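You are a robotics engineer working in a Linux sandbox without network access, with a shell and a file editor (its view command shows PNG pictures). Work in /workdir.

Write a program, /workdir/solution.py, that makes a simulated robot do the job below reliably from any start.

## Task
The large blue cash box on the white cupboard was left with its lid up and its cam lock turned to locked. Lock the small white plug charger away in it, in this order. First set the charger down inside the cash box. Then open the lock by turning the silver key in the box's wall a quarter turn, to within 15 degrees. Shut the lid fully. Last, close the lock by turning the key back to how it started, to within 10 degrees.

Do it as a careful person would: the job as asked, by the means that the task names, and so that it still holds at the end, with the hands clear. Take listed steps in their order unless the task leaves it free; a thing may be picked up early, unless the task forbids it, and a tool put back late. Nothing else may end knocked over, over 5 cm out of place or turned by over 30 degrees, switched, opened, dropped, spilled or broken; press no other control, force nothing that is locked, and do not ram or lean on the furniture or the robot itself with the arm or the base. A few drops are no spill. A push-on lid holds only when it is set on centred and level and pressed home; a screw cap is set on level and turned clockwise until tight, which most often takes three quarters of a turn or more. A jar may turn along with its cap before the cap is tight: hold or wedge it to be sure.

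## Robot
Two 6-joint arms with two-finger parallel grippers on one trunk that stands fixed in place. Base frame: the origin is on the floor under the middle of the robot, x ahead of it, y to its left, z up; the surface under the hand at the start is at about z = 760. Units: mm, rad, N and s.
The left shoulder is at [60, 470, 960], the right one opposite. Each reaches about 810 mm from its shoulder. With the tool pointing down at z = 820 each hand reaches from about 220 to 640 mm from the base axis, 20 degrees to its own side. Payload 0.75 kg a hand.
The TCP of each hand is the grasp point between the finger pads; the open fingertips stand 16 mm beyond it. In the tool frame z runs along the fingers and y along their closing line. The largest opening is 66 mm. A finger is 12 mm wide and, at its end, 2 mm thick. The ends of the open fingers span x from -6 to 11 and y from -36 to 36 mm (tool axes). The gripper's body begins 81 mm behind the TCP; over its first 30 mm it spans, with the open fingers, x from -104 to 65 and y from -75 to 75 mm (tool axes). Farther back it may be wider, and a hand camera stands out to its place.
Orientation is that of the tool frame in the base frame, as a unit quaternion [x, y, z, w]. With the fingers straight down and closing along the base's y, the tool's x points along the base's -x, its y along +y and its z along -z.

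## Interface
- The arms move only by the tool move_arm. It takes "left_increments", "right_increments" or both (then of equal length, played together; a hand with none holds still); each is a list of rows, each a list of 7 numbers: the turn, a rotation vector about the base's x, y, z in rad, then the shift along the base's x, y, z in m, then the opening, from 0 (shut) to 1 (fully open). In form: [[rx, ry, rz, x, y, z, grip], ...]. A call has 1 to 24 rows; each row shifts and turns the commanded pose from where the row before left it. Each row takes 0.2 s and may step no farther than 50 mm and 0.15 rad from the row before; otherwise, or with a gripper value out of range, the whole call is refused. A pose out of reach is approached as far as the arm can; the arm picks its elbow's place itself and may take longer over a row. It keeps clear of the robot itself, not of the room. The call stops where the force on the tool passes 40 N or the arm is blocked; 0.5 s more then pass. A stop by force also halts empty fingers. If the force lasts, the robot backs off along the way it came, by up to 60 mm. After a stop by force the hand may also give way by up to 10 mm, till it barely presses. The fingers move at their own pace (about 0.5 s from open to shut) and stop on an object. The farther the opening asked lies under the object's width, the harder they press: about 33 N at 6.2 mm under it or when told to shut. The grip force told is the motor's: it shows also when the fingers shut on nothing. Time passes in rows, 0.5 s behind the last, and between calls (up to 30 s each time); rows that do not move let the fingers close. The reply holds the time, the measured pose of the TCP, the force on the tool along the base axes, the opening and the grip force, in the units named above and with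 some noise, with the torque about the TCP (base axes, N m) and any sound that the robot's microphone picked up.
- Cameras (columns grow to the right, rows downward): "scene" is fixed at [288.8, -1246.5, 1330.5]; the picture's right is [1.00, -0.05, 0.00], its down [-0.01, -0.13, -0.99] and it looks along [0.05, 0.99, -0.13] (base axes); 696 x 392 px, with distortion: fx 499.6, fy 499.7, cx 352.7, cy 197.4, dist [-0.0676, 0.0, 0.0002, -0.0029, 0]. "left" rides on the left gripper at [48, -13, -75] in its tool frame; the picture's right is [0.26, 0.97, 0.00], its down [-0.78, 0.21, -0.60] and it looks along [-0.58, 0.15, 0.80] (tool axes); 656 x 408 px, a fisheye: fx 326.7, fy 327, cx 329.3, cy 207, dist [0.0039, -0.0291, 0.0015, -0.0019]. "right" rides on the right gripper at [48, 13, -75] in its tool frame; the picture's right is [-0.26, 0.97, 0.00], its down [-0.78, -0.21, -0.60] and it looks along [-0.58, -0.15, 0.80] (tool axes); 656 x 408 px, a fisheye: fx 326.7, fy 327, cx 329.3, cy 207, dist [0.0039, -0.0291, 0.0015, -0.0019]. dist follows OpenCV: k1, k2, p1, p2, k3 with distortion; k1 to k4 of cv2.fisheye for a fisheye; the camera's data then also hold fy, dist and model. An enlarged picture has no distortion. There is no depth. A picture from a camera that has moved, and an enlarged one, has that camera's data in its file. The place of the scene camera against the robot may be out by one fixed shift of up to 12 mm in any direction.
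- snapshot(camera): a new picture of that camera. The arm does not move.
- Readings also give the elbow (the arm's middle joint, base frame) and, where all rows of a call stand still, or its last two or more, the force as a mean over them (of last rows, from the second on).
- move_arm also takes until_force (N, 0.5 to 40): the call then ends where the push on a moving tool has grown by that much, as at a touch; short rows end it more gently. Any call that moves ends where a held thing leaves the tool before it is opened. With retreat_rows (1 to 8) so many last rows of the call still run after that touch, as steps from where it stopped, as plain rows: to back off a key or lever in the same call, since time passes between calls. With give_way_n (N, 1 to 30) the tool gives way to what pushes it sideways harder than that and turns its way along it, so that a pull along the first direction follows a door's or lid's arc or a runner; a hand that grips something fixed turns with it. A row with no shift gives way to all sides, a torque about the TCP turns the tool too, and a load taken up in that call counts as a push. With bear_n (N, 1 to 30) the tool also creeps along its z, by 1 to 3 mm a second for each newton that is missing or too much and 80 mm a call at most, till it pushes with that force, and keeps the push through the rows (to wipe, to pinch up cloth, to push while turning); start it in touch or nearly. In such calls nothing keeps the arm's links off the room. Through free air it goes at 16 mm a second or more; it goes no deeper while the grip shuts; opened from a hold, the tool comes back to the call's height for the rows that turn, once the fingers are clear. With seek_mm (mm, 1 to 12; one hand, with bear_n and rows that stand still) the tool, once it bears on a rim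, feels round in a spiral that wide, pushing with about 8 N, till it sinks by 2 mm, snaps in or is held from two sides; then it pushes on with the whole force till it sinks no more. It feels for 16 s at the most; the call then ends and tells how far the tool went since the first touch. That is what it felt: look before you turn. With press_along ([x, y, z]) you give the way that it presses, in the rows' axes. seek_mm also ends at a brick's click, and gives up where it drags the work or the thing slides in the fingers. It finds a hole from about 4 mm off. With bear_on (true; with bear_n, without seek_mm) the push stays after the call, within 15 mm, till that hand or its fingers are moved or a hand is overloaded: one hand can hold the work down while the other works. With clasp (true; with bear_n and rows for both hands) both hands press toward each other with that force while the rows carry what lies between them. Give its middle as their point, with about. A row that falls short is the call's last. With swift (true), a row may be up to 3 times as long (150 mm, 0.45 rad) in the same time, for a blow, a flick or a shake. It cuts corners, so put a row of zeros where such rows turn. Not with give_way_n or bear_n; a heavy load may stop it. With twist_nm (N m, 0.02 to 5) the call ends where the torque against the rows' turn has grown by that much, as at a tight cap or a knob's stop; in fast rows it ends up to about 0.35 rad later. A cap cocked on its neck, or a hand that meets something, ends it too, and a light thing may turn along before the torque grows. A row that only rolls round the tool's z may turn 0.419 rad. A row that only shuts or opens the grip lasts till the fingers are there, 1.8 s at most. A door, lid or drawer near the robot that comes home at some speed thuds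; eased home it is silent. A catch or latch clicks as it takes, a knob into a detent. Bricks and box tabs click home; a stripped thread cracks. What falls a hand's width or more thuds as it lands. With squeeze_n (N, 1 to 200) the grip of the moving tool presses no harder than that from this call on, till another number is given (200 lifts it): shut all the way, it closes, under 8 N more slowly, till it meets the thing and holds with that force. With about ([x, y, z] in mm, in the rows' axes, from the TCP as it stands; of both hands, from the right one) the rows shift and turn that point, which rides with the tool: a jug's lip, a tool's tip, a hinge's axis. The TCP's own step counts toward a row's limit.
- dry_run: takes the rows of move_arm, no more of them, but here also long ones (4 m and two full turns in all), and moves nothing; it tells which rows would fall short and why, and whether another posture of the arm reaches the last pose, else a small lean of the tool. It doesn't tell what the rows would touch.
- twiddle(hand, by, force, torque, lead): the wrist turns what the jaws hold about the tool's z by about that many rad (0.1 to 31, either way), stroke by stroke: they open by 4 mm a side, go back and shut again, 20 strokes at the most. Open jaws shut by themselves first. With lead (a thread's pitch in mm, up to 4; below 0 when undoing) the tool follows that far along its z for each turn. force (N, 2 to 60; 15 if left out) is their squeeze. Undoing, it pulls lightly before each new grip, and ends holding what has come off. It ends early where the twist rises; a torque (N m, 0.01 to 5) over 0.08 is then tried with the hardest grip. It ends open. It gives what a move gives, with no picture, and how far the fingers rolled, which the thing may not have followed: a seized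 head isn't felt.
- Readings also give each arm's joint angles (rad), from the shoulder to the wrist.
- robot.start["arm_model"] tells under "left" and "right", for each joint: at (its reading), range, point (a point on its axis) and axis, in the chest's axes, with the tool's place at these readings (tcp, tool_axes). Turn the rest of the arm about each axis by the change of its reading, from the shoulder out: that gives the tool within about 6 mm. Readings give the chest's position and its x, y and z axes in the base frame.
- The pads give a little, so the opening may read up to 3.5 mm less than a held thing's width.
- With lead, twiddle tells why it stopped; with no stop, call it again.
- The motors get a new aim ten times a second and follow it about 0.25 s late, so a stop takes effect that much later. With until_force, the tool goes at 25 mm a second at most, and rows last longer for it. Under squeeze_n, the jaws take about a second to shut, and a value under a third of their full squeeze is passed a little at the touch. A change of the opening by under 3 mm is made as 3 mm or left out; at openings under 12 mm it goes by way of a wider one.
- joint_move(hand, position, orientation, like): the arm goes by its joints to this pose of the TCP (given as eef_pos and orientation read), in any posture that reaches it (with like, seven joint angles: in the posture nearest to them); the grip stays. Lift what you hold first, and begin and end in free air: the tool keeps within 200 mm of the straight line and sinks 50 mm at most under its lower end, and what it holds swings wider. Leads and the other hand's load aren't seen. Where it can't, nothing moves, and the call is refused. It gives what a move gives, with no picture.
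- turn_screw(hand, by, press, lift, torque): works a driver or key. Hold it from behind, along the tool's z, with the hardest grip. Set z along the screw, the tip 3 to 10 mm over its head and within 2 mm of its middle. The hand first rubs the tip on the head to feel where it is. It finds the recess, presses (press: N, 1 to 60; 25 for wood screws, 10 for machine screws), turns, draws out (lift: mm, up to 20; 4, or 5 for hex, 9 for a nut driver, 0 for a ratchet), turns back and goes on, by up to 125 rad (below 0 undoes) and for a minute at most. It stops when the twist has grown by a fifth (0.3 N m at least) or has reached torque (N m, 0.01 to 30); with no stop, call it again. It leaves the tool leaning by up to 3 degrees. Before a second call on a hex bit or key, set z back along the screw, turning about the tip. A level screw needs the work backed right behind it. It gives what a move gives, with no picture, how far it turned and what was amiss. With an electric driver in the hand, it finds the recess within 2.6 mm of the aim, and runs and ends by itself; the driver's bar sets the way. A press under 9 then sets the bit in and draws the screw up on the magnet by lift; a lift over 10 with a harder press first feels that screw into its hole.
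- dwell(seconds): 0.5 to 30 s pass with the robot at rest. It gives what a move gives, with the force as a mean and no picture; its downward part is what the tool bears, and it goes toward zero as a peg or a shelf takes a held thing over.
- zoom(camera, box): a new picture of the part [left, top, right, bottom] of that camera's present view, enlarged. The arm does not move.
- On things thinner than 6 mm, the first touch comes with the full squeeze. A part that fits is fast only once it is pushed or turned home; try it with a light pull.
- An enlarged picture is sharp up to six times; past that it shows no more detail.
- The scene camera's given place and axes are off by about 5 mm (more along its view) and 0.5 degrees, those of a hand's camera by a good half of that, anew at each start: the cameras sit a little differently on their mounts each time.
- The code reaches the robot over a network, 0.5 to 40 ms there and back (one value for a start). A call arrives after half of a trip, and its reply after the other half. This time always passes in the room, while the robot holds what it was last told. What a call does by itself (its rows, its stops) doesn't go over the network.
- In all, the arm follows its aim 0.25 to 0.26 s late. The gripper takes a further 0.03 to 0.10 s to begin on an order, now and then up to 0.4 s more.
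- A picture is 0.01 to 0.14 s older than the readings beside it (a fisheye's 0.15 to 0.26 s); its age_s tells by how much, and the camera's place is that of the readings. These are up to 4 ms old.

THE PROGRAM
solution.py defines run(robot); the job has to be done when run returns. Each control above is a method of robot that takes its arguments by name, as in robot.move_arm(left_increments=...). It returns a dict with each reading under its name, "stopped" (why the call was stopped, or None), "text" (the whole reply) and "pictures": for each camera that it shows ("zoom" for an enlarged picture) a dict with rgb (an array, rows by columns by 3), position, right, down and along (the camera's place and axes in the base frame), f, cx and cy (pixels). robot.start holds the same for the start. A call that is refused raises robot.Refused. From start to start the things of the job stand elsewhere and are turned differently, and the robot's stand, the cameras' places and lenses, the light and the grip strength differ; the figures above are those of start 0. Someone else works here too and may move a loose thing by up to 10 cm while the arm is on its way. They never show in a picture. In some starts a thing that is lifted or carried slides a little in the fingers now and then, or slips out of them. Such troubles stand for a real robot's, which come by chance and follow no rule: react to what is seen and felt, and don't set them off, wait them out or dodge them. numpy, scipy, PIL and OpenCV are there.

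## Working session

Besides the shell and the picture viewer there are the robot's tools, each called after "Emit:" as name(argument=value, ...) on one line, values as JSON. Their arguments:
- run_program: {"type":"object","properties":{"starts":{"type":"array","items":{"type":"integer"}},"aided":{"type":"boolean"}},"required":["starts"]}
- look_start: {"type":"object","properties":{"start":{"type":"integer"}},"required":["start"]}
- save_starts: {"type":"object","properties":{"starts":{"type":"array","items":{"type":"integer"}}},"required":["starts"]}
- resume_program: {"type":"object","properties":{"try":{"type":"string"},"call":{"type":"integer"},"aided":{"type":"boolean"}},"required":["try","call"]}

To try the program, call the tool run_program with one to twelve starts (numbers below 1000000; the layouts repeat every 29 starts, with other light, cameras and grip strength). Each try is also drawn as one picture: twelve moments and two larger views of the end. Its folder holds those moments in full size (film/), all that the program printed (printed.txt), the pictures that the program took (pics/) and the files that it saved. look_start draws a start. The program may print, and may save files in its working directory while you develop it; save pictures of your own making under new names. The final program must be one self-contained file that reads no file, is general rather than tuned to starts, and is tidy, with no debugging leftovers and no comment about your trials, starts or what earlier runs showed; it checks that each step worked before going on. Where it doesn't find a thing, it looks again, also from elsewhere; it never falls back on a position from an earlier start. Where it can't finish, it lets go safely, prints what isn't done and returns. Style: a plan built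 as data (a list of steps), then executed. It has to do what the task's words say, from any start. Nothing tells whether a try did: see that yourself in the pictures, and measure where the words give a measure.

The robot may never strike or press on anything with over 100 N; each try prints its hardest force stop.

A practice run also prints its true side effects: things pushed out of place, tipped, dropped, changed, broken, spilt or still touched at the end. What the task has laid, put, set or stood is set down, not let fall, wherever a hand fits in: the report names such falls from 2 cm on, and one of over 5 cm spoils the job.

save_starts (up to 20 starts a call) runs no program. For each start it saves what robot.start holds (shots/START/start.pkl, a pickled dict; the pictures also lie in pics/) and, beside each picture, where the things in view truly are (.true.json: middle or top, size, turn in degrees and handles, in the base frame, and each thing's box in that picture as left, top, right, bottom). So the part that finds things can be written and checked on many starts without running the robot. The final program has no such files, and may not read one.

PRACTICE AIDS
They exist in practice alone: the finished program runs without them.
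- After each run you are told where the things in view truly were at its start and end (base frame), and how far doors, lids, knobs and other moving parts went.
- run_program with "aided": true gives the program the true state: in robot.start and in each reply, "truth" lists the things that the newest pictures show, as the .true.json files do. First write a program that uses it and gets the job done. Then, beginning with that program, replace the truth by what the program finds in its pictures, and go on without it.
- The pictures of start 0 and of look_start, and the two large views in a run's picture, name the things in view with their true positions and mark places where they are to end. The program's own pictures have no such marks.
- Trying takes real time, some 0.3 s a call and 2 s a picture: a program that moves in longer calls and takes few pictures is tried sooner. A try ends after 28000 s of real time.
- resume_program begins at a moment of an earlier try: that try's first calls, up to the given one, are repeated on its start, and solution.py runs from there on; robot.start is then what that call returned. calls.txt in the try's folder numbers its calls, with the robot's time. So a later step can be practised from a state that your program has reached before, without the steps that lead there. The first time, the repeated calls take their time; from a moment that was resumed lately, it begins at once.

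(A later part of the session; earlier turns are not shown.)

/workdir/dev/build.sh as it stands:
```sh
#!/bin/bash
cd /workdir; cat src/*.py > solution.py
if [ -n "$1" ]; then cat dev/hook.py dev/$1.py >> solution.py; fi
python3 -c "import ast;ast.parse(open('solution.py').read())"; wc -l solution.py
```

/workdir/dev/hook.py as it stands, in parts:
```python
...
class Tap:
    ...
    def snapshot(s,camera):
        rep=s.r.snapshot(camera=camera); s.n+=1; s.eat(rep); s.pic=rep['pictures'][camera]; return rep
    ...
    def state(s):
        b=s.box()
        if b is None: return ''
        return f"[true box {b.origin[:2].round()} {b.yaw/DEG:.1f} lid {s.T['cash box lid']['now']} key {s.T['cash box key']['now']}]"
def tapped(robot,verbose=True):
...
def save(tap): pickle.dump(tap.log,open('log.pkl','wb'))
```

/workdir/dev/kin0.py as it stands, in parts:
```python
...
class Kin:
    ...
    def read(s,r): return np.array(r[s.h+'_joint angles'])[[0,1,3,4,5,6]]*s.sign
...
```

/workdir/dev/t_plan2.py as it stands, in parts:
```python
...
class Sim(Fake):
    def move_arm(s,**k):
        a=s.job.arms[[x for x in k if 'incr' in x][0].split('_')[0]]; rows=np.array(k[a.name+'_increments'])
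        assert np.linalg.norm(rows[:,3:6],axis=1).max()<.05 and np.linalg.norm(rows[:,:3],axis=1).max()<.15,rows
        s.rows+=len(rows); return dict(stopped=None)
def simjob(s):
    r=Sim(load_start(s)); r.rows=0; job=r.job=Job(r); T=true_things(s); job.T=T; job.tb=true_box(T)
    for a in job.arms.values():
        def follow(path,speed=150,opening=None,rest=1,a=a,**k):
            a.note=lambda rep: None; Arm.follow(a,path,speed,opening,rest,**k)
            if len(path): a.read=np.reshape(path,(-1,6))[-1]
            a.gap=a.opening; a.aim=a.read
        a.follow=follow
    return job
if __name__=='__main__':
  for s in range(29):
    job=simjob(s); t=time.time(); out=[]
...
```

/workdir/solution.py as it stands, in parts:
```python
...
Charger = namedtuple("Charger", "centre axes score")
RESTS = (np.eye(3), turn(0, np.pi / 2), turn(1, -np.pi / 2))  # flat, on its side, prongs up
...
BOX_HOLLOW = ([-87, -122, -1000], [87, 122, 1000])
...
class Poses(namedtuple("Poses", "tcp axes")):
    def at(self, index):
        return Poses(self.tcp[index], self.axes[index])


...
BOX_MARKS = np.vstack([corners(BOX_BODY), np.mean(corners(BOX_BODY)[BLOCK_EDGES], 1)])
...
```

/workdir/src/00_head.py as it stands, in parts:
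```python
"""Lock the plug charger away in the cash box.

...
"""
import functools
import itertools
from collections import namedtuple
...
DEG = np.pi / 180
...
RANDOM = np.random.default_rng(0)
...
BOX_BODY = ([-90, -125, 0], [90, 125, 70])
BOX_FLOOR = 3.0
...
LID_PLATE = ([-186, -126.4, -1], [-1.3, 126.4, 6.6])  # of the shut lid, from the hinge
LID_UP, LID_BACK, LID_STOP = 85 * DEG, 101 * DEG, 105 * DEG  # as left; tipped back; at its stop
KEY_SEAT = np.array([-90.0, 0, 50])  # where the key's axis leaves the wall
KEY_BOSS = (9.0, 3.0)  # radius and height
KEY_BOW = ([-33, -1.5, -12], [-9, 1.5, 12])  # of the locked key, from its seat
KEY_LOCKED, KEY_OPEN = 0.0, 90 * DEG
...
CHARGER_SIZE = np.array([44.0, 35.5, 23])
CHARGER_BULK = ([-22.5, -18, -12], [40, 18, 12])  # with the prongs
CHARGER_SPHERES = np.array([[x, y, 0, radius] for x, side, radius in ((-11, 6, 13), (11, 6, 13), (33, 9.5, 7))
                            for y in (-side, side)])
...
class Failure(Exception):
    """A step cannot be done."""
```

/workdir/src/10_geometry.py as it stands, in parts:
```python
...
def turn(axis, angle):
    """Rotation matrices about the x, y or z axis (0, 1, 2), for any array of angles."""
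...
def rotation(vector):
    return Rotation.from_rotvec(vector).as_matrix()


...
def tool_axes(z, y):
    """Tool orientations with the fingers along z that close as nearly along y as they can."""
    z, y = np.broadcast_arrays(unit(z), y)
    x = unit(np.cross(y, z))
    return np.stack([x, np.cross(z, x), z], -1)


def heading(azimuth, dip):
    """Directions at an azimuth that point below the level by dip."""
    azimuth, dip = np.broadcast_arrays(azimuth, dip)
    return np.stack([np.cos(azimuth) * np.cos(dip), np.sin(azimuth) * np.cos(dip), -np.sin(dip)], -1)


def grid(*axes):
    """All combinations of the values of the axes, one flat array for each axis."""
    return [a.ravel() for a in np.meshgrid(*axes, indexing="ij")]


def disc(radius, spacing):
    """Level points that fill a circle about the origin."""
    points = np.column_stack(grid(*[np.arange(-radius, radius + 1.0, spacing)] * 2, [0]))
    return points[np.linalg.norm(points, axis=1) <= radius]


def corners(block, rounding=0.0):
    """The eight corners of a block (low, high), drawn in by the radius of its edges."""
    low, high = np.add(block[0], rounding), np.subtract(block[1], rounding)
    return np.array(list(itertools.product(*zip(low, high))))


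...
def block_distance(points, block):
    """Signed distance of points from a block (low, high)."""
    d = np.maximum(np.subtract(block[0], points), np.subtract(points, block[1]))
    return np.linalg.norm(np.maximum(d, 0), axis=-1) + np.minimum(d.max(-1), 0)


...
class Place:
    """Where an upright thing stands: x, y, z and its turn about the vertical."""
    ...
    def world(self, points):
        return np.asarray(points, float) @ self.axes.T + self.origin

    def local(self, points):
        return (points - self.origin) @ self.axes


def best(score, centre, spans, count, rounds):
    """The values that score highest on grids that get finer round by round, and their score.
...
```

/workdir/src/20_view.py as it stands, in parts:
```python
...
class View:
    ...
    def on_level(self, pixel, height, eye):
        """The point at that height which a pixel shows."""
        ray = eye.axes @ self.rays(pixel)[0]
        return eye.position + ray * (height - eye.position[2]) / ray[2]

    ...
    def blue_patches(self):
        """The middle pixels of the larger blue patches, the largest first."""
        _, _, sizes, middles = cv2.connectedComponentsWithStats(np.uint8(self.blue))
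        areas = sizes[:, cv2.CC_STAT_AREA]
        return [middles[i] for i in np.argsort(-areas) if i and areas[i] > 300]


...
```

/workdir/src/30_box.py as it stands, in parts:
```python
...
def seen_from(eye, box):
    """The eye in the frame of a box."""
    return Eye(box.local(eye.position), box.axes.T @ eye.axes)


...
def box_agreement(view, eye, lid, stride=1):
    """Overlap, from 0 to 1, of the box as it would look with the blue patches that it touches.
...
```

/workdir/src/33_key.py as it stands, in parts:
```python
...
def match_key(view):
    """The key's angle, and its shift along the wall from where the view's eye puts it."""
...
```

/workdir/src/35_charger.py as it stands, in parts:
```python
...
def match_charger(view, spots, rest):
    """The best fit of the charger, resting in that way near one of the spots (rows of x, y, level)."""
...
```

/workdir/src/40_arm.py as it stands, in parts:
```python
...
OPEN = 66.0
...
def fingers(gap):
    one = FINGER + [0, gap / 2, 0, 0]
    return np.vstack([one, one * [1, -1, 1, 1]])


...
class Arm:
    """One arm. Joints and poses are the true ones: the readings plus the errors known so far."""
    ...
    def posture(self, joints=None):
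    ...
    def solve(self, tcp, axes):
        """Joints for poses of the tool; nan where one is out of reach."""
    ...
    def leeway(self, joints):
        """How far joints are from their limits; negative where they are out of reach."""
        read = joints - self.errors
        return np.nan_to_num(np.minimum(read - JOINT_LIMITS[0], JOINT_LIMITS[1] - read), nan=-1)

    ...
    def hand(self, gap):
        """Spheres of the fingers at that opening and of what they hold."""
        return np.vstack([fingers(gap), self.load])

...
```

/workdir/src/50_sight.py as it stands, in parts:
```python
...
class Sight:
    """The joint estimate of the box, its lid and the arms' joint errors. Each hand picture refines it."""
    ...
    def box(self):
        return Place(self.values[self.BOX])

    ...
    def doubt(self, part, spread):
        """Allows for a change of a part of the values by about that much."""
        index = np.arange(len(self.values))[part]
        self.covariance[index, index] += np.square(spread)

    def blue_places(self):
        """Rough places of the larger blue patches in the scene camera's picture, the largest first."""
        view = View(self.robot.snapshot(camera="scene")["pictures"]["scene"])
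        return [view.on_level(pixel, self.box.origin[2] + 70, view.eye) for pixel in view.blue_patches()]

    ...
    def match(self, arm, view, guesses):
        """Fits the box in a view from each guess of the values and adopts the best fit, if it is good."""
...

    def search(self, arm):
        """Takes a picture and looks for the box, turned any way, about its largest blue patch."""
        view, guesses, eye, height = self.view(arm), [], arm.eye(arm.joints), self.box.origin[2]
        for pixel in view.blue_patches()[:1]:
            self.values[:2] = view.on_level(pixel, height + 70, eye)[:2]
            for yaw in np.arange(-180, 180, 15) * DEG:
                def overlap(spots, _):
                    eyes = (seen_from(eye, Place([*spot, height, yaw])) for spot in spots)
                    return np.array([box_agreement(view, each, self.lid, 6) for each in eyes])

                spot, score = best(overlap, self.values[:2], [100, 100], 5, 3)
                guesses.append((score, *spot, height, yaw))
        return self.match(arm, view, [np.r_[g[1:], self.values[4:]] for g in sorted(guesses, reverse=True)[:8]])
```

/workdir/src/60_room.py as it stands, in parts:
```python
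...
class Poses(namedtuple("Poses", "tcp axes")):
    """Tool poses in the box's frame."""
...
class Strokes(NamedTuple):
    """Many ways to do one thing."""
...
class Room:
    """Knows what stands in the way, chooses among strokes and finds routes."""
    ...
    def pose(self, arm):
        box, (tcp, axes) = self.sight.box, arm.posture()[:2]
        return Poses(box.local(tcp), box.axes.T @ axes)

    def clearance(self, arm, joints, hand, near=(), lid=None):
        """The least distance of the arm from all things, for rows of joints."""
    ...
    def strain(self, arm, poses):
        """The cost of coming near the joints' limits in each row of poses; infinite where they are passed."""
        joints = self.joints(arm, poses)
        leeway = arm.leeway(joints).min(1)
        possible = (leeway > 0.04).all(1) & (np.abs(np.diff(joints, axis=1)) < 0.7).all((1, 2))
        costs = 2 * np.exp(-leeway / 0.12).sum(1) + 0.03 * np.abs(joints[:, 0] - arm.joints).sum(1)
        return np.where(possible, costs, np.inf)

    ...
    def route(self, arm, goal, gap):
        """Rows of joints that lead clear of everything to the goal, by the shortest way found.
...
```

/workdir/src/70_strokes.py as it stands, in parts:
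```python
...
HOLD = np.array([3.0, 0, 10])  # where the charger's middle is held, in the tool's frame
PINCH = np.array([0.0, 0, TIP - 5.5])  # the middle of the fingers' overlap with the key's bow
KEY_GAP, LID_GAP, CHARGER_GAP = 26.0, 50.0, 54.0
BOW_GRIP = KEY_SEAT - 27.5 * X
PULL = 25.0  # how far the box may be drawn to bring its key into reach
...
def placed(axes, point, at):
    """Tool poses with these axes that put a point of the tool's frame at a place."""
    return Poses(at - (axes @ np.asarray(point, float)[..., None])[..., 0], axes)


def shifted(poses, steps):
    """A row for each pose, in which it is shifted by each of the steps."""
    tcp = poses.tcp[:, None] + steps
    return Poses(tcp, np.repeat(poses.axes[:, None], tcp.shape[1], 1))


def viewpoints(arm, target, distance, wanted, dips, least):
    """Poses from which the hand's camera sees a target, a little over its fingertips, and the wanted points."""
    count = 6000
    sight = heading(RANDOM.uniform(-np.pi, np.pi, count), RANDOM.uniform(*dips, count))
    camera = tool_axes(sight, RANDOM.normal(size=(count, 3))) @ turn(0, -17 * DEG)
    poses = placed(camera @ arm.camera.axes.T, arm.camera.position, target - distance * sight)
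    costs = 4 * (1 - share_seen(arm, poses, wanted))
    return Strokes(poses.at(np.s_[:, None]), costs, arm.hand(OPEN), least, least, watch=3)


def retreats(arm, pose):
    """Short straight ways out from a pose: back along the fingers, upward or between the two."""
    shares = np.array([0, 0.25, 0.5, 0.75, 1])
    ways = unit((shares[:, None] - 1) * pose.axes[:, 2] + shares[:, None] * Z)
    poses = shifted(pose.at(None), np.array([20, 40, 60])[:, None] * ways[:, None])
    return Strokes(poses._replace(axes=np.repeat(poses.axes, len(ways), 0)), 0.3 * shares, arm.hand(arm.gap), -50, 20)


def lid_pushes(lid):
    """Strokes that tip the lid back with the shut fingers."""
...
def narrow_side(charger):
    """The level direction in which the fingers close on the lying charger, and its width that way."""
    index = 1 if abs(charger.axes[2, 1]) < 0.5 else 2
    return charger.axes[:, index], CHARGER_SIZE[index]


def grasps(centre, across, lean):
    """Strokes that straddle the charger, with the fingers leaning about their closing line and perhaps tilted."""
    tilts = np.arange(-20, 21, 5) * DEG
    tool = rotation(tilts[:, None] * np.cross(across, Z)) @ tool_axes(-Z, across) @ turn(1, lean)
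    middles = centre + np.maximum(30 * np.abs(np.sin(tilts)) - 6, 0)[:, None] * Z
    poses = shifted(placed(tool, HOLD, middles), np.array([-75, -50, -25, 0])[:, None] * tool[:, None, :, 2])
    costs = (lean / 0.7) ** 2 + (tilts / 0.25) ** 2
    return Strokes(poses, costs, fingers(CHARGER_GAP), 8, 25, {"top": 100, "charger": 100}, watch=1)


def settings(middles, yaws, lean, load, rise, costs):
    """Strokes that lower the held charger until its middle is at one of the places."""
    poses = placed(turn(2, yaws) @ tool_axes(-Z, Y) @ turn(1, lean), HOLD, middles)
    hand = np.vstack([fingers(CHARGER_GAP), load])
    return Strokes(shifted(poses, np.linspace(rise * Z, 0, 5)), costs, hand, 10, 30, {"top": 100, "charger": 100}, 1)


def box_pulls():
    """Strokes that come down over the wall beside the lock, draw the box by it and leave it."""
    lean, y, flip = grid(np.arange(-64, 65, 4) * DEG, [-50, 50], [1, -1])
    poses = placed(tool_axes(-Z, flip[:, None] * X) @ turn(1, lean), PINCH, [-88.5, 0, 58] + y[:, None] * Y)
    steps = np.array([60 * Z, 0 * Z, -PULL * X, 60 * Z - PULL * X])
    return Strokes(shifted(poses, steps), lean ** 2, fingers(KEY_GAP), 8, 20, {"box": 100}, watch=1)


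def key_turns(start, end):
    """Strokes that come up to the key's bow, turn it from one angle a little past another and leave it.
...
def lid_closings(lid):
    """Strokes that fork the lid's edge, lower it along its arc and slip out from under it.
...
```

```bash
cd /workdir && cat > src/80_job.py <<'E'


# ---------------------------------------------------------------- moving and looking

FROM_ABOVE = ([-np.pi, 45 * DEG], [np.pi, 85 * DEG])  # lines of sight: least and greatest azimuth and dip
FROM_AROUND = ([-np.pi, 25 * DEG], [np.pi, 70 * DEG])
FROM_THE_FRONT = ([-45 * DEG, 15 * DEG], [45 * DEG, 45 * DEG])


def cheapest(options, what):
    option = min(options, key=lambda each: each.cost, default=None)
    if option is None or option.cost == np.inf:
        raise Failure(f"no hand can {what}")
    return option


class Body:
    """Both arms with their cameras. One arm works at a time, while the other waits where it began."""

    def __init__(self, robot):
        self.arms = [Arm(robot, "left"), Arm(robot, "right")]
        self.arm = self.arms[0]  # the one at work
        self.sight = Sight(robot, self.arms)
        self.room = Room(self.sight)

    def nearest_arm(self, point):
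        return min(self.arms, key=lambda arm: np.linalg.norm(self.sight.box.world(point) - arm.shoulder))

    def choose(self, strokes, what):
        return cheapest([self.room.choose(arm, strokes) for arm in self.arms], what)

    def look(self):
        return self.sight.look(self.arm)

    def park(self):
        arm = self.arm
        if np.abs(arm.read - arm.home).max() > 0.1:
            arm.follow(self.room.route(arm, arm.home + arm.errors, arm.gap))

    def travel(self, stroke, opening=None):
        """Puts a stroke's arm to work and takes it through free air to the first pose."""
        if stroke.arm is not self.arm:
            self.park()
        arm = self.arm = stroke.arm
        goal = self.room.joints(arm, stroke.poses.at(0))
        try:
            way = self.room.route(arm, goal, max(arm.gap, opening or 0))
        except Failure:
            if len(arm.load):
                raise
            self.park()
            way = self.room.route(arm, goal, arm.gap)
        arm.follow(way, opening=opening)

    def slide(self, poses, speed=60.0):
        joints = self.room.joints(self.arm, poses)
        if (self.arm.leeway(joints) < -0.04).any():
            raise Failure(f"the {self.arm.name} arm cannot reach that far")
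        self.arm.follow(joints, speed)

    def align(self, pose, tolerance):
        """Looks at the box and corrects the hand's place until it is at the pose."""
        for _ in range(6):
            view = self.look()
            miss = np.linalg.norm(self.room.pose(self.arm).tcp - pose.tcp)
            if miss < tolerance and view.matched:
                return view
            self.slide(pose)
        if miss > 2 * tolerance or not view.matched:
            raise Failure(f"the {self.arm.name} hand could not be lined up with the box")
        return view

    def face(self, arms, target, distance, wanted, sights=FROM_ABOVE, least=50.0):
        """Brings a hand's camera to where it sees most of the wanted points and of the box."""
        options = [self.room.choose(arm, viewpoints(arm, target, distance, wanted, sights, least)) for arm in arms]
        self.travel(cheapest(options, "be brought to look there"), OPEN)

    def retreat(self):
        """Lets go and takes the hand out of whatever it is close to."""
        arm = self.arm
        if arm.opening == 0 and arm.gap > 1:
            arm.grip(min(arm.gap + 18, OPEN))
        if self.room.clearance(arm, arm.joints, arm.hand(arm.gap))[0] < 20:
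            self.slide(cheapest([self.room.choose(arm, retreats(arm, self.room.pose(arm)))], "back off").poses, 40)

    def survey(self):
        """Looks at the box and its lid from afar, and searches for them if they are not as they were."""
        for anew in (False, True, True):
            self.face([self.nearest_arm(0 * Z)], 70 * Z, 380, BOX_MARKS, FROM_AROUND, least=90)
            if self.look().matched:
                return
            if anew and self.sight.search_anew(self.arm).matched:
                self.room.charger = None
                return
        raise Failure("the cash box is no longer to be found")
E
cat > src/85_steps.py <<'E'


# ---------------------------------------------------------------- the steps

LOOKOUTS = [[480, -20], [480, -140], [560, 0], [430, 100], [580, -220]]  # together they cover the hands' reach
LEANS = np.arange(-60, 61, 12) * DEG
YAWS = np.arange(0, 360, 15) * DEG
CHARGER_SEEN, KEY_SEEN = 0.3, 0.25  # scores that chance does not reach

Move = namedtuple("Move", "cost grasp setting held load")  # held: the charger's axes in the tool's frame


def in_box(points):
    return block_distance(points, BOX_HOLLOW) < 0


def resting_spots(centre, reach):
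    """Spots about a centre, on the cupboard or on the box's floor, where the charger has room to lie."""
    spots = centre * [1, 1, 0] + disc(reach, 5)
    spots = spots[np.abs(block_distance(spots, BOX_HOLLOW)) > 10]
    return spots + BOX_FLOOR * in_box(spots)[:, None] * Z


class Job(Body):
    """The steps of the job and their checks."""

    def __init__(self, robot):
        super().__init__(robot)
        self.first_place = None  # of the box
        self.key = KEY_LOCKED  # the key's angle as last seen
        self.top_view = None  # the picture in which the charger was found
        self.trail = []  # where the charger was lost, the latest first
        self.way_back = None  # the stroke by which it was picked up

    def recover(self):
        """Gets back to a safe and known state after a step has gone wrong."""
        arm = self.arm
        if len(arm.load):
            place = self.room.pose(arm).tcp
            if arm.gap > 15 and place[2] > 45:
                self.travel(self.way_back)
                self.slide(self.way_back.poses, 40)
            self.lose_charger(self.room.pose(arm).tcp)
            arm.load = arm.load[:0]
        self.retreat()
        if self.first_place is not None:
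            self.survey()

    def finish(self):
        self.retreat()
        self.park()
        self.arm.grip(OPEN)

    def hands_are_clear(self):
        return all(self.room.clearance(arm, arm.joints, arm.hand(arm.gap))[0] > 20 for arm in self.arms)

    # the box

    def find_box(self):
        for place in self.sight.blue_places():
            self.sight.values[:2] = place[:2]
            arm = self.nearest_arm(0 * Z)
            tcp, axes = arm.posture(arm.home)[:2]
            arm.follow(arm.solve(tcp + 60 * Z, axes))
            self.face([arm], 70 * Z, 420, BOX_MARKS, least=120)
            if self.sight.search(arm, [LID_UP]).matched:
                self.first_place = self.sight.box
                return

    def box_is_found(self):
        return self.first_place is not None

    def gauge_other_hand(self):
        """Shows the box to the far hand's camera, which tells how that arm differs from its readings."""
        far = [arm for arm in self.arms if arm is not self.nearest_arm(0 * Z)]
        self.face(far, 70 * Z, 420, BOX_MARKS, FROM_AROUND, least=100)

    def box_is_seen(self):
        return self.look().matched

    def draw_box_near(self):
        """Draws the box a little by its wall, if the key is otherwise at the very end of the arms' reach."""
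        def key_cost(shift):
            turns = key_turns(KEY_LOCKED, KEY_OPEN), key_turns(KEY_OPEN, KEY_LOCKED)
            turns = [each._replace(poses=each.poses._replace(tcp=each.poses.tcp + shift)) for each in turns]
            return max(min(self.room.choose(arm, each).cost for arm in self.arms) for each in turns)

        unmoved = np.linalg.norm(self.sight.box.origin - self.first_place.origin) < 15
        if unmoved and key_cost(0) > max(4, key_cost(-PULL * X) + 0.5):
            stroke = self.choose(box_pulls(), "draw the box")
            self.travel(stroke, KEY_GAP)
            self.align(stroke.poses.at(0), 4)
            self.slide(stroke.poses.at(1))
            self.arm.grip(0, squeeze_n=15)
            self.slide(stroke.poses.at(2), 25)
            self.arm.grip(KEY_GAP)
            self.slide(stroke.poses.at(3))
            self.sight.values[:2] = self.sight.box.world(-PULL * X)[:2]
            self.sight.doubt(Sight.BOX, [8, 8, 0, 0.06])
            self.survey()

    # the lid

    def lid_angle(self):
        if not self.look().matched:
            self.survey()
        return self.sight.lid

    def tip_lid_back(self):
        """Tips the lid against its stop; left upright, it falls at the least slide of the box."""
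        if self.sight.lid < LID_LEANING:
            stroke = self.choose(lid_pushes(self.sight.lid), "tip the lid back")
            self.travel(stroke, 0)
            self.align(stroke.poses.at(0), 5)
            self.sight.doubt(Sight.LID, 0.07)
            self.slide(stroke.poses.at(1))
            self.slide(stroke.poses.at(np.s_[2:4]), 30)
            self.sight.values[Sight.LID] = LID_BACK
            self.slide(stroke.poses.at(4), 100)

    def lid_leans_back(self):
        return self.lid_angle() > LID_LEANING

    def shut_lid(self):
        if self.sight.lid > LID_SHUT:
            strokes = lid_closings(self.sight.lid)
            stroke = self.choose(strokes, "shut the lid")
            self.travel(stroke, LID_GAP)
            self.align(stroke.poses.at(0), 4)
            self.slide(stroke.poses.at(np.s_[1:3]))
            self.slide(stroke.poses.at(np.s_[3:-4]))
            self.sight.values[Sight.LID] = strokes.lids[stroke.index, -5]
            self.sight.doubt(Sight.LID, 0.05)
            self.look()
            self.slide(stroke.poses.at(np.s_[-4:-2]), 40)
            self.slide(stroke.poses.at(np.s_[-2:]), 25)
            self.sight.values[Sight.LID] = 0
            self.sight.doubt(Sight.LID, 0.03)
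            self.sight.doubt(Sight.BOX, [3, 3, 0, 0.02])

    def lid_is_shut(self):
        return self.lid_angle() < LID_SHUT

    # the charger

    def lose_charger(self, place):
        self.room.charger = None
        self.trail.insert(0, place * [1, 1, 0])

    def spot_charger(self, centre, reach, rests):
        """Takes a picture and returns the charger, if that shows it within reach of a centre."""
        self.top_view = view = self.look()
        found = max((match_charger(view, resting_spots(centre, reach), rest) for rest in rests), key=lambda c: c.score)
        return found if found.score > CHARGER_SEEN else None

    def find_charger(self):
        """Looks where the charger was lost, over the cupboard and into the box; a find is looked at twice."""
        level = self.sight.box.origin[2]
        lookouts = [self.sight.box.local(np.array([*spot, level])) for spot in LOOKOUTS]
        for rests, target in itertools.product((RESTS[:1], RESTS), self.trail[:1] + lookouts + [0 * Z]):
            self.face([self.nearest_arm(target + 50 * self.sight.box.axes[1])], target, 300, target + disc(130, 30))
            found = self.spot_charger(target, 200, rests)
            if found:
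                self.face([self.arm], found.centre, 220, found.centre + disc(60, 15))
                self.room.charger = self.spot_charger(found.centre, 100, rests)
            if self.room.charger:
                return
        raise Failure("the charger was not found")

    def stopovers(self, height):
        """Places on bare top between the charger and the box, and the cost of taking it on from there."""
        charger, arm = self.room.charger, self.nearest_arm(0 * Z)
        spots = np.linspace(charger.centre * [1, 1, 0], corners(([-50, -80, 0], [50, 80, 0]))[::2], 12).reshape(-1, 3)
        index, yaws = grid(np.arange(len(spots)), YAWS)
        onward = [self.room.strain(arm, settings(spots[index] + height * Z, yaws + flip, lean, [], 50, 0).poses)
                  + (lean / 0.7) ** 2 for lean in LEANS for flip in (0, np.pi)]
        costs = 3 + 10 * (1 - bareness(self.top_view, spots)) + np.where(block_distance(spots, BOX_BODY) > 60, 0, np.inf)
        return spots[index] + height * Z, yaws, 40, costs[index] + np.min(onward, 0)

    def moves(self):
        """The ways to take the charger into the box, or to where the hand nearest to the box can get it."""
        charger = self.room.charger
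        height = np.abs(charger.axes[2]) @ CHARGER_SIZE / 2
        x, y, yaws = grid([-40, -20, 0, 20, 40], [-75, -50, -25, 0, 25, 50, 75], YAWS)
        inside = np.column_stack([x, y, np.full(len(x), BOX_FLOOR + height)]), yaws, 90, (x / 80) ** 2 + (y / 150) ** 2
        goals = inside, self.stopovers(height)
        for arm, flip, lean in itertools.product(self.arms, (1, -1), LEANS):
            across = flip * narrow_side(charger)[0]
            grasp = self.room.choose(arm, grasps(charger.centre, across, lean))
            held = (tool_axes(-Z, across) @ turn(1, lean)).T @ charger.axes
            load = np.column_stack([HOLD + CHARGER_SPHERES[:, :3] @ held.T, CHARGER_SPHERES[:, 3]])
            for middles, yaws, rise, costs in goals if grasp.cost < np.inf else ():
                setting = self.room.choose(arm, settings(middles, yaws, lean, load, rise, costs))
                yield Move(grasp.cost + setting.cost, grasp, setting, held, load)

    def close_in(self, planned, poses, reach):
        """Looks at the charger again and returns the poses as they are to be for where it lies."""
        found = self.spot_charger(planned.centre, reach, [planned.axes])
        if not found:
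            self.lose_charger(planned.centre)
            raise Failure("the charger is not where it was seen")
        self.room.charger, change = found, found.axes @ planned.axes.T
        if np.linalg.norm(found.centre - planned.centre) > 20 or change[0, 0] < np.cos(15 * DEG):
            raise Failure("the charger does not lie as it was seen")
        return Poses(found.centre + (poses.tcp - planned.centre) @ change.T, change @ poses.axes)

    def pick_up(self, move):
        planned, arm = self.room.charger, move.grasp.arm
        self.travel(move.grasp, CHARGER_GAP)
        poses = self.close_in(planned, move.grasp.poses, 100)
        self.slide(poses.at(np.s_[1:3]))
        poses = self.close_in(planned, move.grasp.poses, 30)
        self.slide(poses.at(3), 30)
        arm.grip(0, squeeze_n=200)
        if not -6 < arm.gap - narrow_side(planned)[1] < 4:
            self.lose_charger(planned.centre)
            raise Failure("the fingers did not get hold of the charger")
        arm.load, self.room.charger, self.way_back = move.load, None, move.grasp._replace(poses=poses)
        self.slide(poses.at(np.s_[2::-1]))

    def set_down(self, move):
        arm, poses = self.arm, move.setting.poses
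        self.travel(move.setting)
        self.look()
        self.slide(poses.at(np.s_[:-1]))
        self.look()
        self.slide(Poses(poses.tcp[-1] - 2 * Z, poses.axes[-1]), 25)
        if arm.gap < 15:
            raise Failure("the charger has left the fingers")
        arm.grip(CHARGER_GAP)
        arm.load = arm.load[:0]
        self.room.charger = Charger(poses.tcp[-1] + poses.axes[-1] @ HOLD, poses.axes[-1] @ move.held, 1)
        self.slide(poses.at(np.s_[-2::-1]))

    def stow_charger(self):
        if self.room.charger is None:
            self.find_charger()
        for _ in range(3):
            move = cheapest(self.moves(), "move the charger")
            self.pick_up(move)
            self.set_down(move)
            if in_box(self.room.charger.centre):
                return

    def charger_is_inside(self):
        place = self.room.charger.centre
        found = self.spot_charger(place, 40, [self.room.charger.axes])
        if not found:
            self.face([self.arm], place, 250, place + disc(60, 15))
            found = self.spot_charger(place, 100, RESTS)
        self.room.charger = found
        if not found:
            self.lose_charger(place)
        return bool(found) and in_box(found.centre)

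    # the key

    def key_angle(self):
        for _ in range(3):
            view = self.look()
            key = match_key(view)
            if view.matched and key.score > KEY_SEEN:
                self.key = key.angle
                return self.key
            self.face(self.arms, KEY_SEAT, 200, KEY_SEAT + disc(30, 15), FROM_THE_FRONT, least=40)
        raise Failure("the key cannot be made out")

    def turn_key(self, goal):
        stroke = self.choose(key_turns(self.key, goal), "turn the key")
        arm, poses = stroke.arm, stroke.poses
        self.travel(stroke, KEY_GAP)
        self.align(poses.at(0), 4)
        self.slide(poses.at(1))
        key = match_key(self.align(poses.at(1), 3))
        if key.score > KEY_SEEN:
            if abs(key.angle - self.key) > 20 * DEG:
                self.key = key.angle
                raise Failure("the key does not stand as it was seen")
            poses = poses._replace(tcp=poses.tcp + key.shift)
        self.slide(poses.at(2), 30)
        self.sight.doubt(Sight.BOX, [3, 3, 0, 0.02])
        self.sight.doubt(Sight.LID, 0.01)
        arm.grip(0, squeeze_n=15)
        self.slide(poses.at(np.s_[3:-2]), 120)
        arm.grip(KEY_GAP)
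        self.slide(poses.at(np.s_[-2:]))

    def open_lock(self):
        self.turn_key(KEY_OPEN)

    def lock_is_open(self):
        return abs(self.key_angle() - KEY_OPEN) < 10 * DEG

    def close_lock(self):
        self.turn_key(KEY_LOCKED)

    def lock_is_closed(self):
        return abs(self.key_angle() - KEY_LOCKED) < 6 * DEG and self.sight.lid < LID_SHUT


# ---------------------------------------------------------------- the plan

Step = namedtuple("Step", "goal action check tries")

PLAN = [
    Step("find the cash box", Job.find_box, Job.box_is_found, 3),
    Step("see the box with the other hand", Job.gauge_other_hand, Job.box_is_seen, 4),
    Step("tip the lid back to its stop", Job.tip_lid_back, Job.lid_leans_back, 4),
    Step("set the charger down in the box", Job.stow_charger, Job.charger_is_inside, 10),
    Step("have the key within reach", Job.draw_box_near, Job.lid_leans_back, 3),
    Step("open the lock", Job.open_lock, Job.lock_is_open, 5),
    Step("shut the lid", Job.shut_lid, Job.lid_is_shut, 4),
    Step("close the lock", Job.close_lock, Job.lock_is_closed, 5),
    Step("take the hands clear", Job.finish, Job.hands_are_clear, 3),
]


def carry_out(job, step):
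    """Tries a step until its check is passed, and tells whether it was."""
    for _ in range(step.tries):
        try:
            step.action(job)
            if step.check(job):
                return True
            print(f"{step.goal}: the check was not passed")
        except Failure as failure:
            print(f"{step.goal}: {failure}")
        with contextlib.suppress(Failure):
            job.recover()
    return False


def run(robot):
    job = Job(robot)
    for number, step in enumerate(PLAN):
        if not carry_out(job, step):
            with contextlib.suppress(Failure):
                job.finish()
            print("Not done:", "; ".join(each.goal for each in PLAN[number:]))
            return
    print("The charger is locked away.")
E
python3 - <<'E'
p='/workdir/src/00_head.py'; s=open(p).read()
s=s.replace("import functools\n","import contextlib\nimport functools\n")
s=s.replace("# as left; tipped back; at its stop\n","# as left; tipped back; at its stop\nLID_LEANING, LID_SHUT = 93 * DEG, 2.5 * DEG  # past these it counts as safely open, and as shut\n")
open(p,'w').write(s)
p='/workdir/src/70_strokes.py'; s=open(p).read()
s=s.replace("def viewpoints(arm, target, distance, wanted, dips, least):","def viewpoints(arm, target, distance, wanted, sights, least):")
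s=s.replace("sight = heading(RANDOM.uniform(-np.pi, np.pi, count), RANDOM.uniform(*dips, count))","sight = heading(*RANDOM.uniform(*sights, (count, 2)).T)")
s=s.replace("hand = np.vstack([fingers(CHARGER_GAP), load])","hand = np.vstack([fingers(CHARGER_GAP), *load])")
open(p,'w').write(s)
p='/workdir/src/50_sight.py'; s=open(p).read()
s=s[:s.index("    def search(self, arm):")]+'''    def search(self, arm, lids):
        """Takes a picture and looks for the box about its largest blue patch, turned any way and with any of the lids."""
        view, guesses, eye, height = self.view(arm), [], arm.eye(arm.joints), self.box.origin[2]
        for pixel, yaw, lid in itertools.product(view.blue_patches()[:1], np.arange(-180, 180, 15) * DEG, lids):
            def overlap(spots, _):
                eyes = (seen_from(eye, Place([*spot, height, yaw])) for spot in spots)
                return np.array([box_agreement(view, each, lid, 6) for each in eyes])

            spot, score = best(overlap, view.on_level(pixel, height + 70, eye)[:2], [100, 100], 5, 3)
            guesses.append((score, *spot, height, yaw, lid))
        return self.match(arm, view, [np.r_[g[1:], self.values[5:]] for g in sorted(guesses, reverse=True)[:8]])

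    def search_anew(self, arm):
        """Looks for a box that has been moved, or whose lid has."""
        self.doubt(self.BOX, [60, 60, 0, 0.3])
        self.doubt(self.LID, 1)
        return self.search(arm, [0, LID_STOP / 2, LID_STOP])
'''
open(p,'w').write(s)
E
cat > dev/t_plan5.py <<'E'
exec(open('/workdir/dev/t_plan2.py').read().split("\nif __name__")[0].replace("s.job.arms[[x for x in k if 'incr' in x][0].split('_')[0]]","s.job.arms['right_increments' in k]").replace("job.arms.values()","job.arms"))
def bareness(v,s): return np.ones(len(s))
for s in map(int,sys.argv[1:]):
    job=simjob(s); job.sight.values[:4]=job.tb.values; job.sight.values[4]=LID_STOP; c=job.T['plug charger']; ax=turn(2,c['yaw']*DEG-job.tb.yaw)
    job.room.charger=Charger(job.tb.local(np.array(c['centre'],float))*[1,1,0]+[0,0,11.5]-8.5*ax[:,0],ax,1); out=[]; t=time.time()
    def close_in(planned,poses,reach): return poses
    job.close_in=close_in; job.look=lambda: None
    for a in job.arms:
        def grip(o,a=a,**k): a.opening=o; a.gap=o or 35
        a.grip=grip
        def keep(f,a):
            def follow(*x,**k): g=a.gap; f(*x,**k); a.gap=a.opening or g
            return follow
        a.follow=keep(a.follow,a)
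    try:
        for i in range(3):
            m=cheapest(job.moves(),'x'); z=m.setting.poses.axes[-1,:,2]; r0=job.sight.robot.rows
            job.pick_up(m); job.set_down(m)
            out.append(f"| {m.grasp.arm.name[0]} g{m.grasp.cost:.1f} s{m.setting.cost:.1f} lean {np.arccos(-z[2])/DEG:.0f} tilt {m.grasp.index*5-20} to {job.tb.world(job.room.charger.centre)[:2].round()} rows {job.sight.robot.rows-r0}")
            if in_box(job.room.charger.centre): break
    except Failure as e: out.append(e)
    print(s,c['centre'][:2],*out,round(time.time()-t))
E
dev/build.sh; (python3 dev/t_plan5.py $(seq 0 2 28) > /tmp/a & python3 dev/t_plan5.py $(seq 1 2 28) > /tmp/b; wait; sort -n /tmp/a /tmp/b)
```

```text
1419 solution.py
0 [504.0, 48.0] no hand can x 0
1 [479.0, 23.0] | l g1.9 s0.8 lean 12 tilt 5 to [569. 234.] rows 87 1
2 [446.0, -79.0] | l g2.0 s0.9 lean 24 tilt 5 to [504. 285.] rows 95 2
3 [508.0, -140.0] | l g4.3 s1.6 lean 48 tilt 5 to [555. 124.] rows 105 1
4 [460.0, -6.0] | l g1.8 s0.9 lean 24 tilt 5 to [580. 205.] rows 87 1
5 [432.0, -105.0] | l g3.2 s1.3 lean 36 tilt -10 to [525. 166.] rows 95 1
6 [461.0, 33.0] | l g1.1 s0.8 lean 12 tilt 0 to [495. 267.] rows 83 2
7 [505.0, -40.0] | l g3.9 s0.9 lean 24 tilt 20 to [537. 304.] rows 101 1
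8 [555.0, -168.0] | r g2.1 s7.2 lean 36 tilt -10 to [545. -25.] rows 79 | l g3.4 s1.4 lean 36 tilt 15 to [626. 234.] rows 112 1
9 [511.0, -166.0] | r g1.4 s5.5 lean 24 tilt 0 to [506. -63.] rows 80 | l g4.1 s1.2 lean 24 tilt -20 to [564. 184.] rows 113 2
10 [496.0, -147.0] | r g0.5 s4.5 lean 24 tilt 0 to [475. -37.] rows 72 | r g0.7 s4.4 lean 24 tilt 0 to [475. -37.] rows 52 | r g0.7 s4.4 lean 24 tilt 0 to [475. -37.] rows 52 1
11 [513.0, -110.0] | r g0.9 s4.9 lean 24 tilt 0 to [493. -18.] rows 68 | l g2.2 s1.2 lean 24 tilt -5 to [524. 130.] rows 150 1
12 [480.0, -72.0] | l g1.9 s1.6 lean 36 tilt 0 to [578. 249.] rows 99 1
13 [553.0, -134.0] | r g2.0 s5.6 lean 36 tilt 0 to [514.  22.] rows 85 | r g1.7 s5.4 lean 36 tilt -5 to [514.  22.] rows 58 | r g1.7 s5.4 lean 36 tilt -5 to [514.  22.] rows 58 1
14 [482.0, 54.0] | l g1.7 s0.6 lean 0 tilt -10 to [509. 276.] rows 119 0
15 [506.0, -42.0] | l g1.9 s1.3 lean 36 tilt 0 to [583. 239.] rows 91 1
16 [492.0, -81.0] | r g1.3 s5.0 lean 24 tilt 0 to [497. -17.] rows 78 | l g2.6 s0.9 lean 24 tilt 10 to [564. 244.] rows 110 1
17 [488.0, -132.0] | r g0.6 s4.9 lean 24 tilt 0 to [495. -31.] rows 72 | l g3.7 s0.9 lean 12 tilt -20 to [560. 205.] rows 151 2
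18 [539.0, 8.0] | l g2.6 s0.9 lean 24 tilt 5 to [565. 244.] rows 89 1
19 [518.0, -124.0] | l g3.7 s1.5 lean 48 tilt -5 to [506. 208.] rows 110 1
20 [516.0, -37.0] | l g2.0 s1.3 lean 36 tilt 0 to [621. 207.] rows 91 1
21 [492.0, -69.0] | l g2.1 s1.4 lean 36 tilt -5 to [547. 221.] rows 98 2
22 [495.0, 14.0] | l g2.2 s0.8 lean 12 tilt -15 to [492. 323.] rows 86 2
23 [526.0, -168.0] | r g1.4 s4.9 lean 24 tilt 0 to [494. -18.] rows 74 | l g3.3 s0.8 lean 12 tilt -20 to [548. 217.] rows 151 1
24 [434.0, -13.0] | l g1.5 s0.6 lean 12 tilt -5 to [510. 205.] rows 117 1
25 [418.0, -146.0] | l g3.1 s1.9 lean 48 tilt 0 to [563. 246.] rows 103 2
26 [409.0, -102.0] | l g2.0 s1.3 lean 36 tilt 0 to [550. 180.] rows 93 1
27 [551.0, -56.0] | l g3.3 s1.6 lean 48 tilt 5 to [537. 163.] rows 99 1
28 [557.0, -99.0] | r g2.3 s6.4 lean 48 tilt 5 to [543.  27.] rows 73 | l g3.2 s1.0 lean 12 tilt -20 to [593. 260.] rows 148 1
```

```bash
cd /workdir && cat > dev/t_plan6.py <<'E'
exec(open('/workdir/dev/t_plan5.py').read().split("for s in map")[0])
def grasps2(centre, across, lean,skews,gap,least):
    tilts,skew = grid(np.arange(-20, 21, 5) * DEG,np.array(skews)*DEG)
    tool = turn(2,skew)@rotation(tilts[:, None] * np.cross(across, Z)) @ tool_axes(-Z, across) @ turn(1, lean)
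    middles = centre + np.maximum(30 * np.abs(np.sin(tilts)) - 6, 0)[:, None] * Z
    poses = shifted(placed(tool, HOLD, middles), np.array([-75, -50, -25, 0])[:, None] * tool[:, None, :, 2])
    costs = (lean / 0.7) ** 2 + (tilts / 0.25) ** 2+(skew/.25)**2
    return Strokes(poses, costs, fingers(gap), least, 25, {"top": 100, "charger": 100}, watch=1)
rng=np.random.default_rng(1); V=[([0],54,8),([0],50,4),([-15,0,15],50,4),([-25,-12,0,12,25],52,4)]; R=[]
for s in map(int,sys.argv[1:]):
    job=simjob(s); job.sight.values[:4]=job.tb.values; job.sight.values[4]=LID_STOP; c=job.T['plug charger']
    for k in range(6):
        while True:
            a=rng.uniform(0,7); ax=turn(2,c['yaw']*DEG-job.tb.yaw+(k>0)*rng.uniform(-3,3)); w=np.array(c['centre'],float)+(k>0)*rng.uniform(50,100)*heading(a,0)
            ch=Charger(job.tb.local(w)*[1,1,0]+[0,0,11.5]-8.5*ax[:,0],ax,1)
            if block_distance(corners(CHARGER_BULK)@ax.T+ch.centre,BOX_BODY).min()>10 and w[0]>400 and w[1]>-215: break
        job.room.charger=ch
        r=[min(job.room.choose(a,grasps2(ch.centre,f*ax[:,1],l,*v)).cost for a in job.arms for f in(1,-1) for l in LEANS) for v in V]; R.append(r)
        if r[0]>6: print(s,k,w[:2].round(),round(np.arctan2(*(job.tb.axes@ax)[1::-1,0])/DEG),round(block_distance(ch.centre,BOX_BODY)),np.round(r,1))
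print(np.isinf(R).sum(0),len(R))
E
(python3 dev/t_plan6.py $(seq 0 2 28) > /tmp/a & python3 dev/t_plan6.py $(seq 1 2 28) > /tmp/b; wait; cat /tmp/a /tmp/b); grep -l . runs/*/printed.txt | wc -l
python3 - <<'E'
import pickle,glob
for f in sorted(glob.glob('/workdir/runs/*/log.pkl')):
    L=pickle.load(open(f,'rb'))
    if not isinstance(L,list) or not L or not isinstance(L[0],dict) or 'T' not in L[0]: continue
    P=[]
    for e in L:
        c=e['T'].get('plug charger')
        if c and (not P or P[-1][1:]!=(c['centre'],c['yaw'])): P.append((e.get('n'),c['centre'],c['yaw']))
    if len(P)>1: print(f[14:-8],P)
E
```

```text
0 0 [504.  48.] -38 49 [inf 4.1 4.1 4.6]
0 1 [572.  12.] -69 85 [inf 4.2 4.2 4. ]
4 1 [539.  -8.] 131 69 [inf inf 4.3 4.1]
18 2 [620.  28.] 179 91 [inf inf 7.2 7.2]
18 5 [596.  27.] 175 78 [inf 7.8 5.2 5.2]
[5 2 0 0] 90
27 2 [604. -65.] 110 131 [inf inf 3.7 3.6]
27 4 [589. -17.] 126 83 [inf inf 6.1 7.4]
[2 2 0 0] 84
43
```

```bash
cd /workdir && python3 - <<'E'
p='/workdir/src/70_strokes.py'; s=open(p).read()
a=s.index("def grasps("); b=s.index("def settings(")
s=s[:a]+'''def grasps(centre, across, lean):
    """Strokes that straddle the charger with the fingers leaning about their closing line, at need a little askew."""
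    tilts, skews = grid(np.arange(-20, 21, 5) * DEG, np.array([-15, 0, 15]) * DEG)
    tool = turn(2, skews) @ rotation(tilts[:, None] * np.cross(across, Z)) @ tool_axes(-Z, across) @ turn(1, lean)
    middles = centre + np.maximum(30 * np.abs(np.sin(tilts)) - 6, 0)[:, None] * Z
    poses = shifted(placed(tool, HOLD, middles), np.array([-75, -50, -25, 0])[:, None] * tool[:, None, :, 2])
    costs = (lean / 0.7) ** 2 + (tilts / 0.25) ** 2 + (skews / 0.22) ** 2
    return Strokes(poses, costs, fingers(CHARGER_GAP), 4, 25, {"top": 100, "charger": 100}, watch=1)


'''+s[b:]
s=s.replace("26.0, 50.0, 54.0","26.0, 50.0, 52.0")
open(p,'w').write(s)
p='/workdir/src/85_steps.py'; s=open(p).read()
s=s.replace("def stopovers(self, height):","def stopovers(self, height, reluctance):").replace("costs = 3 + 10 * (1 - bareness(self.top_view, spots)) + np.where(block_distance(spots, BOX_BODY) > 60, 0, np.inf)",
 "room = block_distance(spots, BOX_BODY)\n        costs = np.where(room > 60, reluctance + 10 * (1 - bareness(self.top_view, spots)) + (80 / room) ** 4, np.inf)")
s=s.replace("room = block_distance(spots, BOX_BODY)\n","room = np.maximum(block_distance(spots, BOX_BODY), 1)\n")
s=s.replace("def moves(self):","def moves(self, reluctance):").replace("self.stopovers(height)","self.stopovers(height, reluctance)")
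s=s.replace("""        for _ in range(3):
            move = cheapest(self.moves(), "move the charger")""","""        for reluctance in (3, 20, 20):
            move = cheapest(self.moves(reluctance), "move the charger")""")
s=s.replace("narrow_side(planned)[1] < 4","narrow_side(planned)[1] < 8")
open(p,'w').write(s)
p='/workdir/dev/t_plan5.py'; s=open(p).read()
s=s.replace("job.moves()","job.moves([3,20,20][i])").replace("tilt {m.grasp.index*5-20}","tilt {m.grasp.index//3*5-20} skew {m.grasp.index%3*15-15}")
open(p,'w').write(s)
E
cat > dev/x3.py <<'E'
final_run=run
def run(robot):
    tap=tapped(robot,False); tap.snapshot('scene'); G=globals(); oc=carry_out; om=Job.spot_charger; ok=match_key; og=Arm.grip; op=Job.pick_up
    def true_ch():
        c=tap.T.get('plug charger'); tb=tap.box()
        if not c or tb is None: return None
        ax=turn(2,c['yaw']*DEG-tb.yaw); return Charger(tb.local(np.array(c['centre'],float))-8.5*ax[:,0],ax,c.get('tilt'))
    def carry(job,step):
        tap.tag=step.action.__name__; r=oc(job,step)
        if not r or tap.tag in('open_lock','close_lock'): print(tap.tag,r,'n',tap.n,'t',round(tap.last['clock']),'key',round(job.key/DEG),'lid',round(job.sight.lid/DEG,1),tap.state())
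        return r
    def spot(self,centre,reach,rests):
        sc=[]; omc=match_charger
        def mc(*a): r=omc(*a); sc.append(r); return r
        G['match_charger']=mc; f=om(self,centre,reach,rests); G['match_charger']=omc; t=true_ch(); b=max(sc,key=lambda c:c.score)
        tap.log[-1].update(found=tuple(b),centre=centre,reach=reach)
        print(f"  ch {tap.n}{self.arm.name[0]}{'' if self.top_view.matched else '?'} r{reach} s{b.score:.2f}",*([] if b.centre is None or t is None else [(b.centre-t.centre).round(),round(np.arctan2(*(b.axes@t.axes.T)[1::-1,0])/DEG)]),end=';')
        return f
    def grip(self,o,**k):
        og(self,o,**k)
        if o==0: print(f"  gap {tap.n} {self.gap}",end=';')
    def pick(self,m):
        print(f"\n move {m.grasp.arm.name[0]} {m.grasp.cost:.1f}+{m.setting.cost:.1f} lean {np.arccos(-m.setting.poses.axes[-1,2,2])/DEG:.0f} tilt {m.grasp.index//3*5-20} skew {m.grasp.index%3*15-15}",end=';'); op(self,m)
    G['carry_out']=carry; Job.spot_charger=spot; Arm.grip=grip; Job.pick_up=pick
    try: final_run(tap)
    finally: save(tap); print('unmatched',[(e['n'],e['tag'][:7]) for e in tap.log if not e['matched']])
E
dev/build.sh x3; (python3 dev/t_plan5.py 0 10 13 8 > /tmp/a & python3 dev/t_plan5.py 16 17 9 28 > /tmp/b; wait; sort -n /tmp/a /tmp/b)
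```

```text
1482 solution.py
0 [504.0, 48.0] | l g5.4 s0.6 lean 12 tilt -20 skew 0 to [509. 253.] rows 112 1
8 [555.0, -168.0] | r g2.1 s7.2 lean 36 tilt -10 skew 0 to [545. -25.] rows 79 | l g3.4 s1.4 lean 36 tilt 15 skew 0 to [626. 234.] rows 111 2
9 [511.0, -166.0] | r g1.4 s5.6 lean 24 tilt 0 skew 0 to [506. -63.] rows 80 | l g4.1 s1.2 lean 24 tilt -20 skew 0 to [564. 184.] rows 133 3
10 [496.0, -147.0] | r g0.5 s4.7 lean 24 tilt 0 skew 0 to [475. -37.] rows 72 | r g0.7 s21.5 lean 24 tilt 0 skew 0 to [475. -37.] rows 52 | r g0.7 s21.5 lean 24 tilt 0 skew 0 to [475. -37.] rows 52 3
13 [553.0, -134.0] | r g2.0 s6.0 lean 36 tilt 0 skew 0 to [522.  -4.] rows 86 | r g1.4 s22.7 lean 36 tilt 0 skew 0 to [518.  10.] rows 54 | r g1.6 s22.7 lean 36 tilt 0 skew 0 to [518.  10.] rows 54 2
16 [492.0, -81.0] | r g1.3 s5.2 lean 24 tilt 0 skew 0 to [497. -17.] rows 78 | l g2.6 s0.9 lean 24 tilt 10 skew 0 to [564. 244.] rows 110 2
17 [488.0, -132.0] | r g0.4 s5.7 lean 12 tilt 0 skew 0 to [493. -97.] rows 68 | l g3.0 s1.6 lean 48 tilt 0 skew 0 to [560. 155.] rows 111 3
28 [557.0, -99.0] | r g2.3 s6.7 lean 48 tilt 5 skew 0 to [543.  27.] rows 73 | l g3.2 s1.0 lean 12 tilt -20 skew 0 to [593. 260.] rows 148 1
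```

```bash
cd /workdir && cat > dev/t_plan7.py <<'E'
exec(open('/workdir/dev/t_plan5.py').read().split("for s in map")[0])
for s in map(int,sys.argv[1:]):
    job=simjob(s); job.sight.values[:4]=job.tb.values; job.sight.values[4]=LID_STOP; print(s,job.tb.values)
    for y in (-100,-60,-20,20,60):
        row=[]
        for x in (400,440,480,520):
            r=[]
            for yaw in range(0,180,30):
                ax=turn(2,yaw*DEG-job.tb.yaw); ch=job.room.charger=Charger(job.tb.local(np.array([x,y,job.tb.origin[2]+11.5])),ax,1)
                r.append(min(job.room.choose(job.arms[0],grasps(ch.centre,f*ax[:,1],l)).cost for f in(1,-1) for l in LEANS))
            row.append(' '.join('-' if np.isinf(c) else str(min(9,int(c))) for c in r))
        print(y,'   '.join(row))
    job.room.charger=None
    x, y, yaws = grid([-40, -20, 0, 20, 40], [-75, -50, -25, 0, 25, 50, 75], YAWS)
    print([[round(job.room.choose(a,settings(np.column_stack([x, y, np.full(len(x), 14.5)]), yaws,l,[],90,0*x)).cost,1) for l in LEANS] for a in job.arms])
E
(python3 dev/t_plan7.py 10 > /tmp/a & python3 dev/t_plan7.py 13 > /tmp/b; wait; cat /tmp/a /tmp/b | sed 's/np.float64//g')
```

```text
10 [513.   202.54 895.    -1.34]
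-100 2 5 3 2 1 1   3 - 6 3 2 2   4 - - 5 2 2   5 - - - 4 3
-60 1 2 2 2 2 1   2 3 5 3 3 1   2 5 - 5 4 2   3 - - - 6 4
-20 1 1 2 1 2 1   1 2 4 3 4 2   2 3 - 5 5 4   3 5 - - - 6
20 1 2 2 2 4 2   2 2 5 6 6 5   5 3 6 - - -   6 4 - - - -
60 3 1 1 3 - -   - - 4 5 - -   - - - - - -   - - - - - -
[[inf, (1.5), (0.9), (0.7), (0.6), (0.6), (0.6), (0.8), (1.5), inf, inf], [inf, inf, inf, inf, inf, inf, inf, inf, inf, inf, inf]]
13 [544.2  215.44 895.    -1.39]
-100 2 4 3 2 1 1   3 - 5 3 2 2   4 - - 4 2 2   5 - - - 3 3
-60 1 2 2 1 1 1   2 3 3 2 2 1   2 5 - 4 3 2   3 - - - 3 3
-20 1 1 1 1 1 1   1 2 2 1 2 1   1 3 5 3 5 2   2 4 - - - 4
20 1 1 1 1 2 1   1 1 3 2 4 2   2 2 5 - - 5   3 3 - - - -
60 1 1 1 1 2 1   2 2 2 2 - 5   5 3 6 - - -   - 4 7 - - -
[[inf, (1.6), (0.9), (0.8), (0.7), (0.7), (0.7), (0.9), (1.6), inf, inf], [inf, inf, inf, inf, inf, inf, inf, inf, inf, inf, inf]]
```

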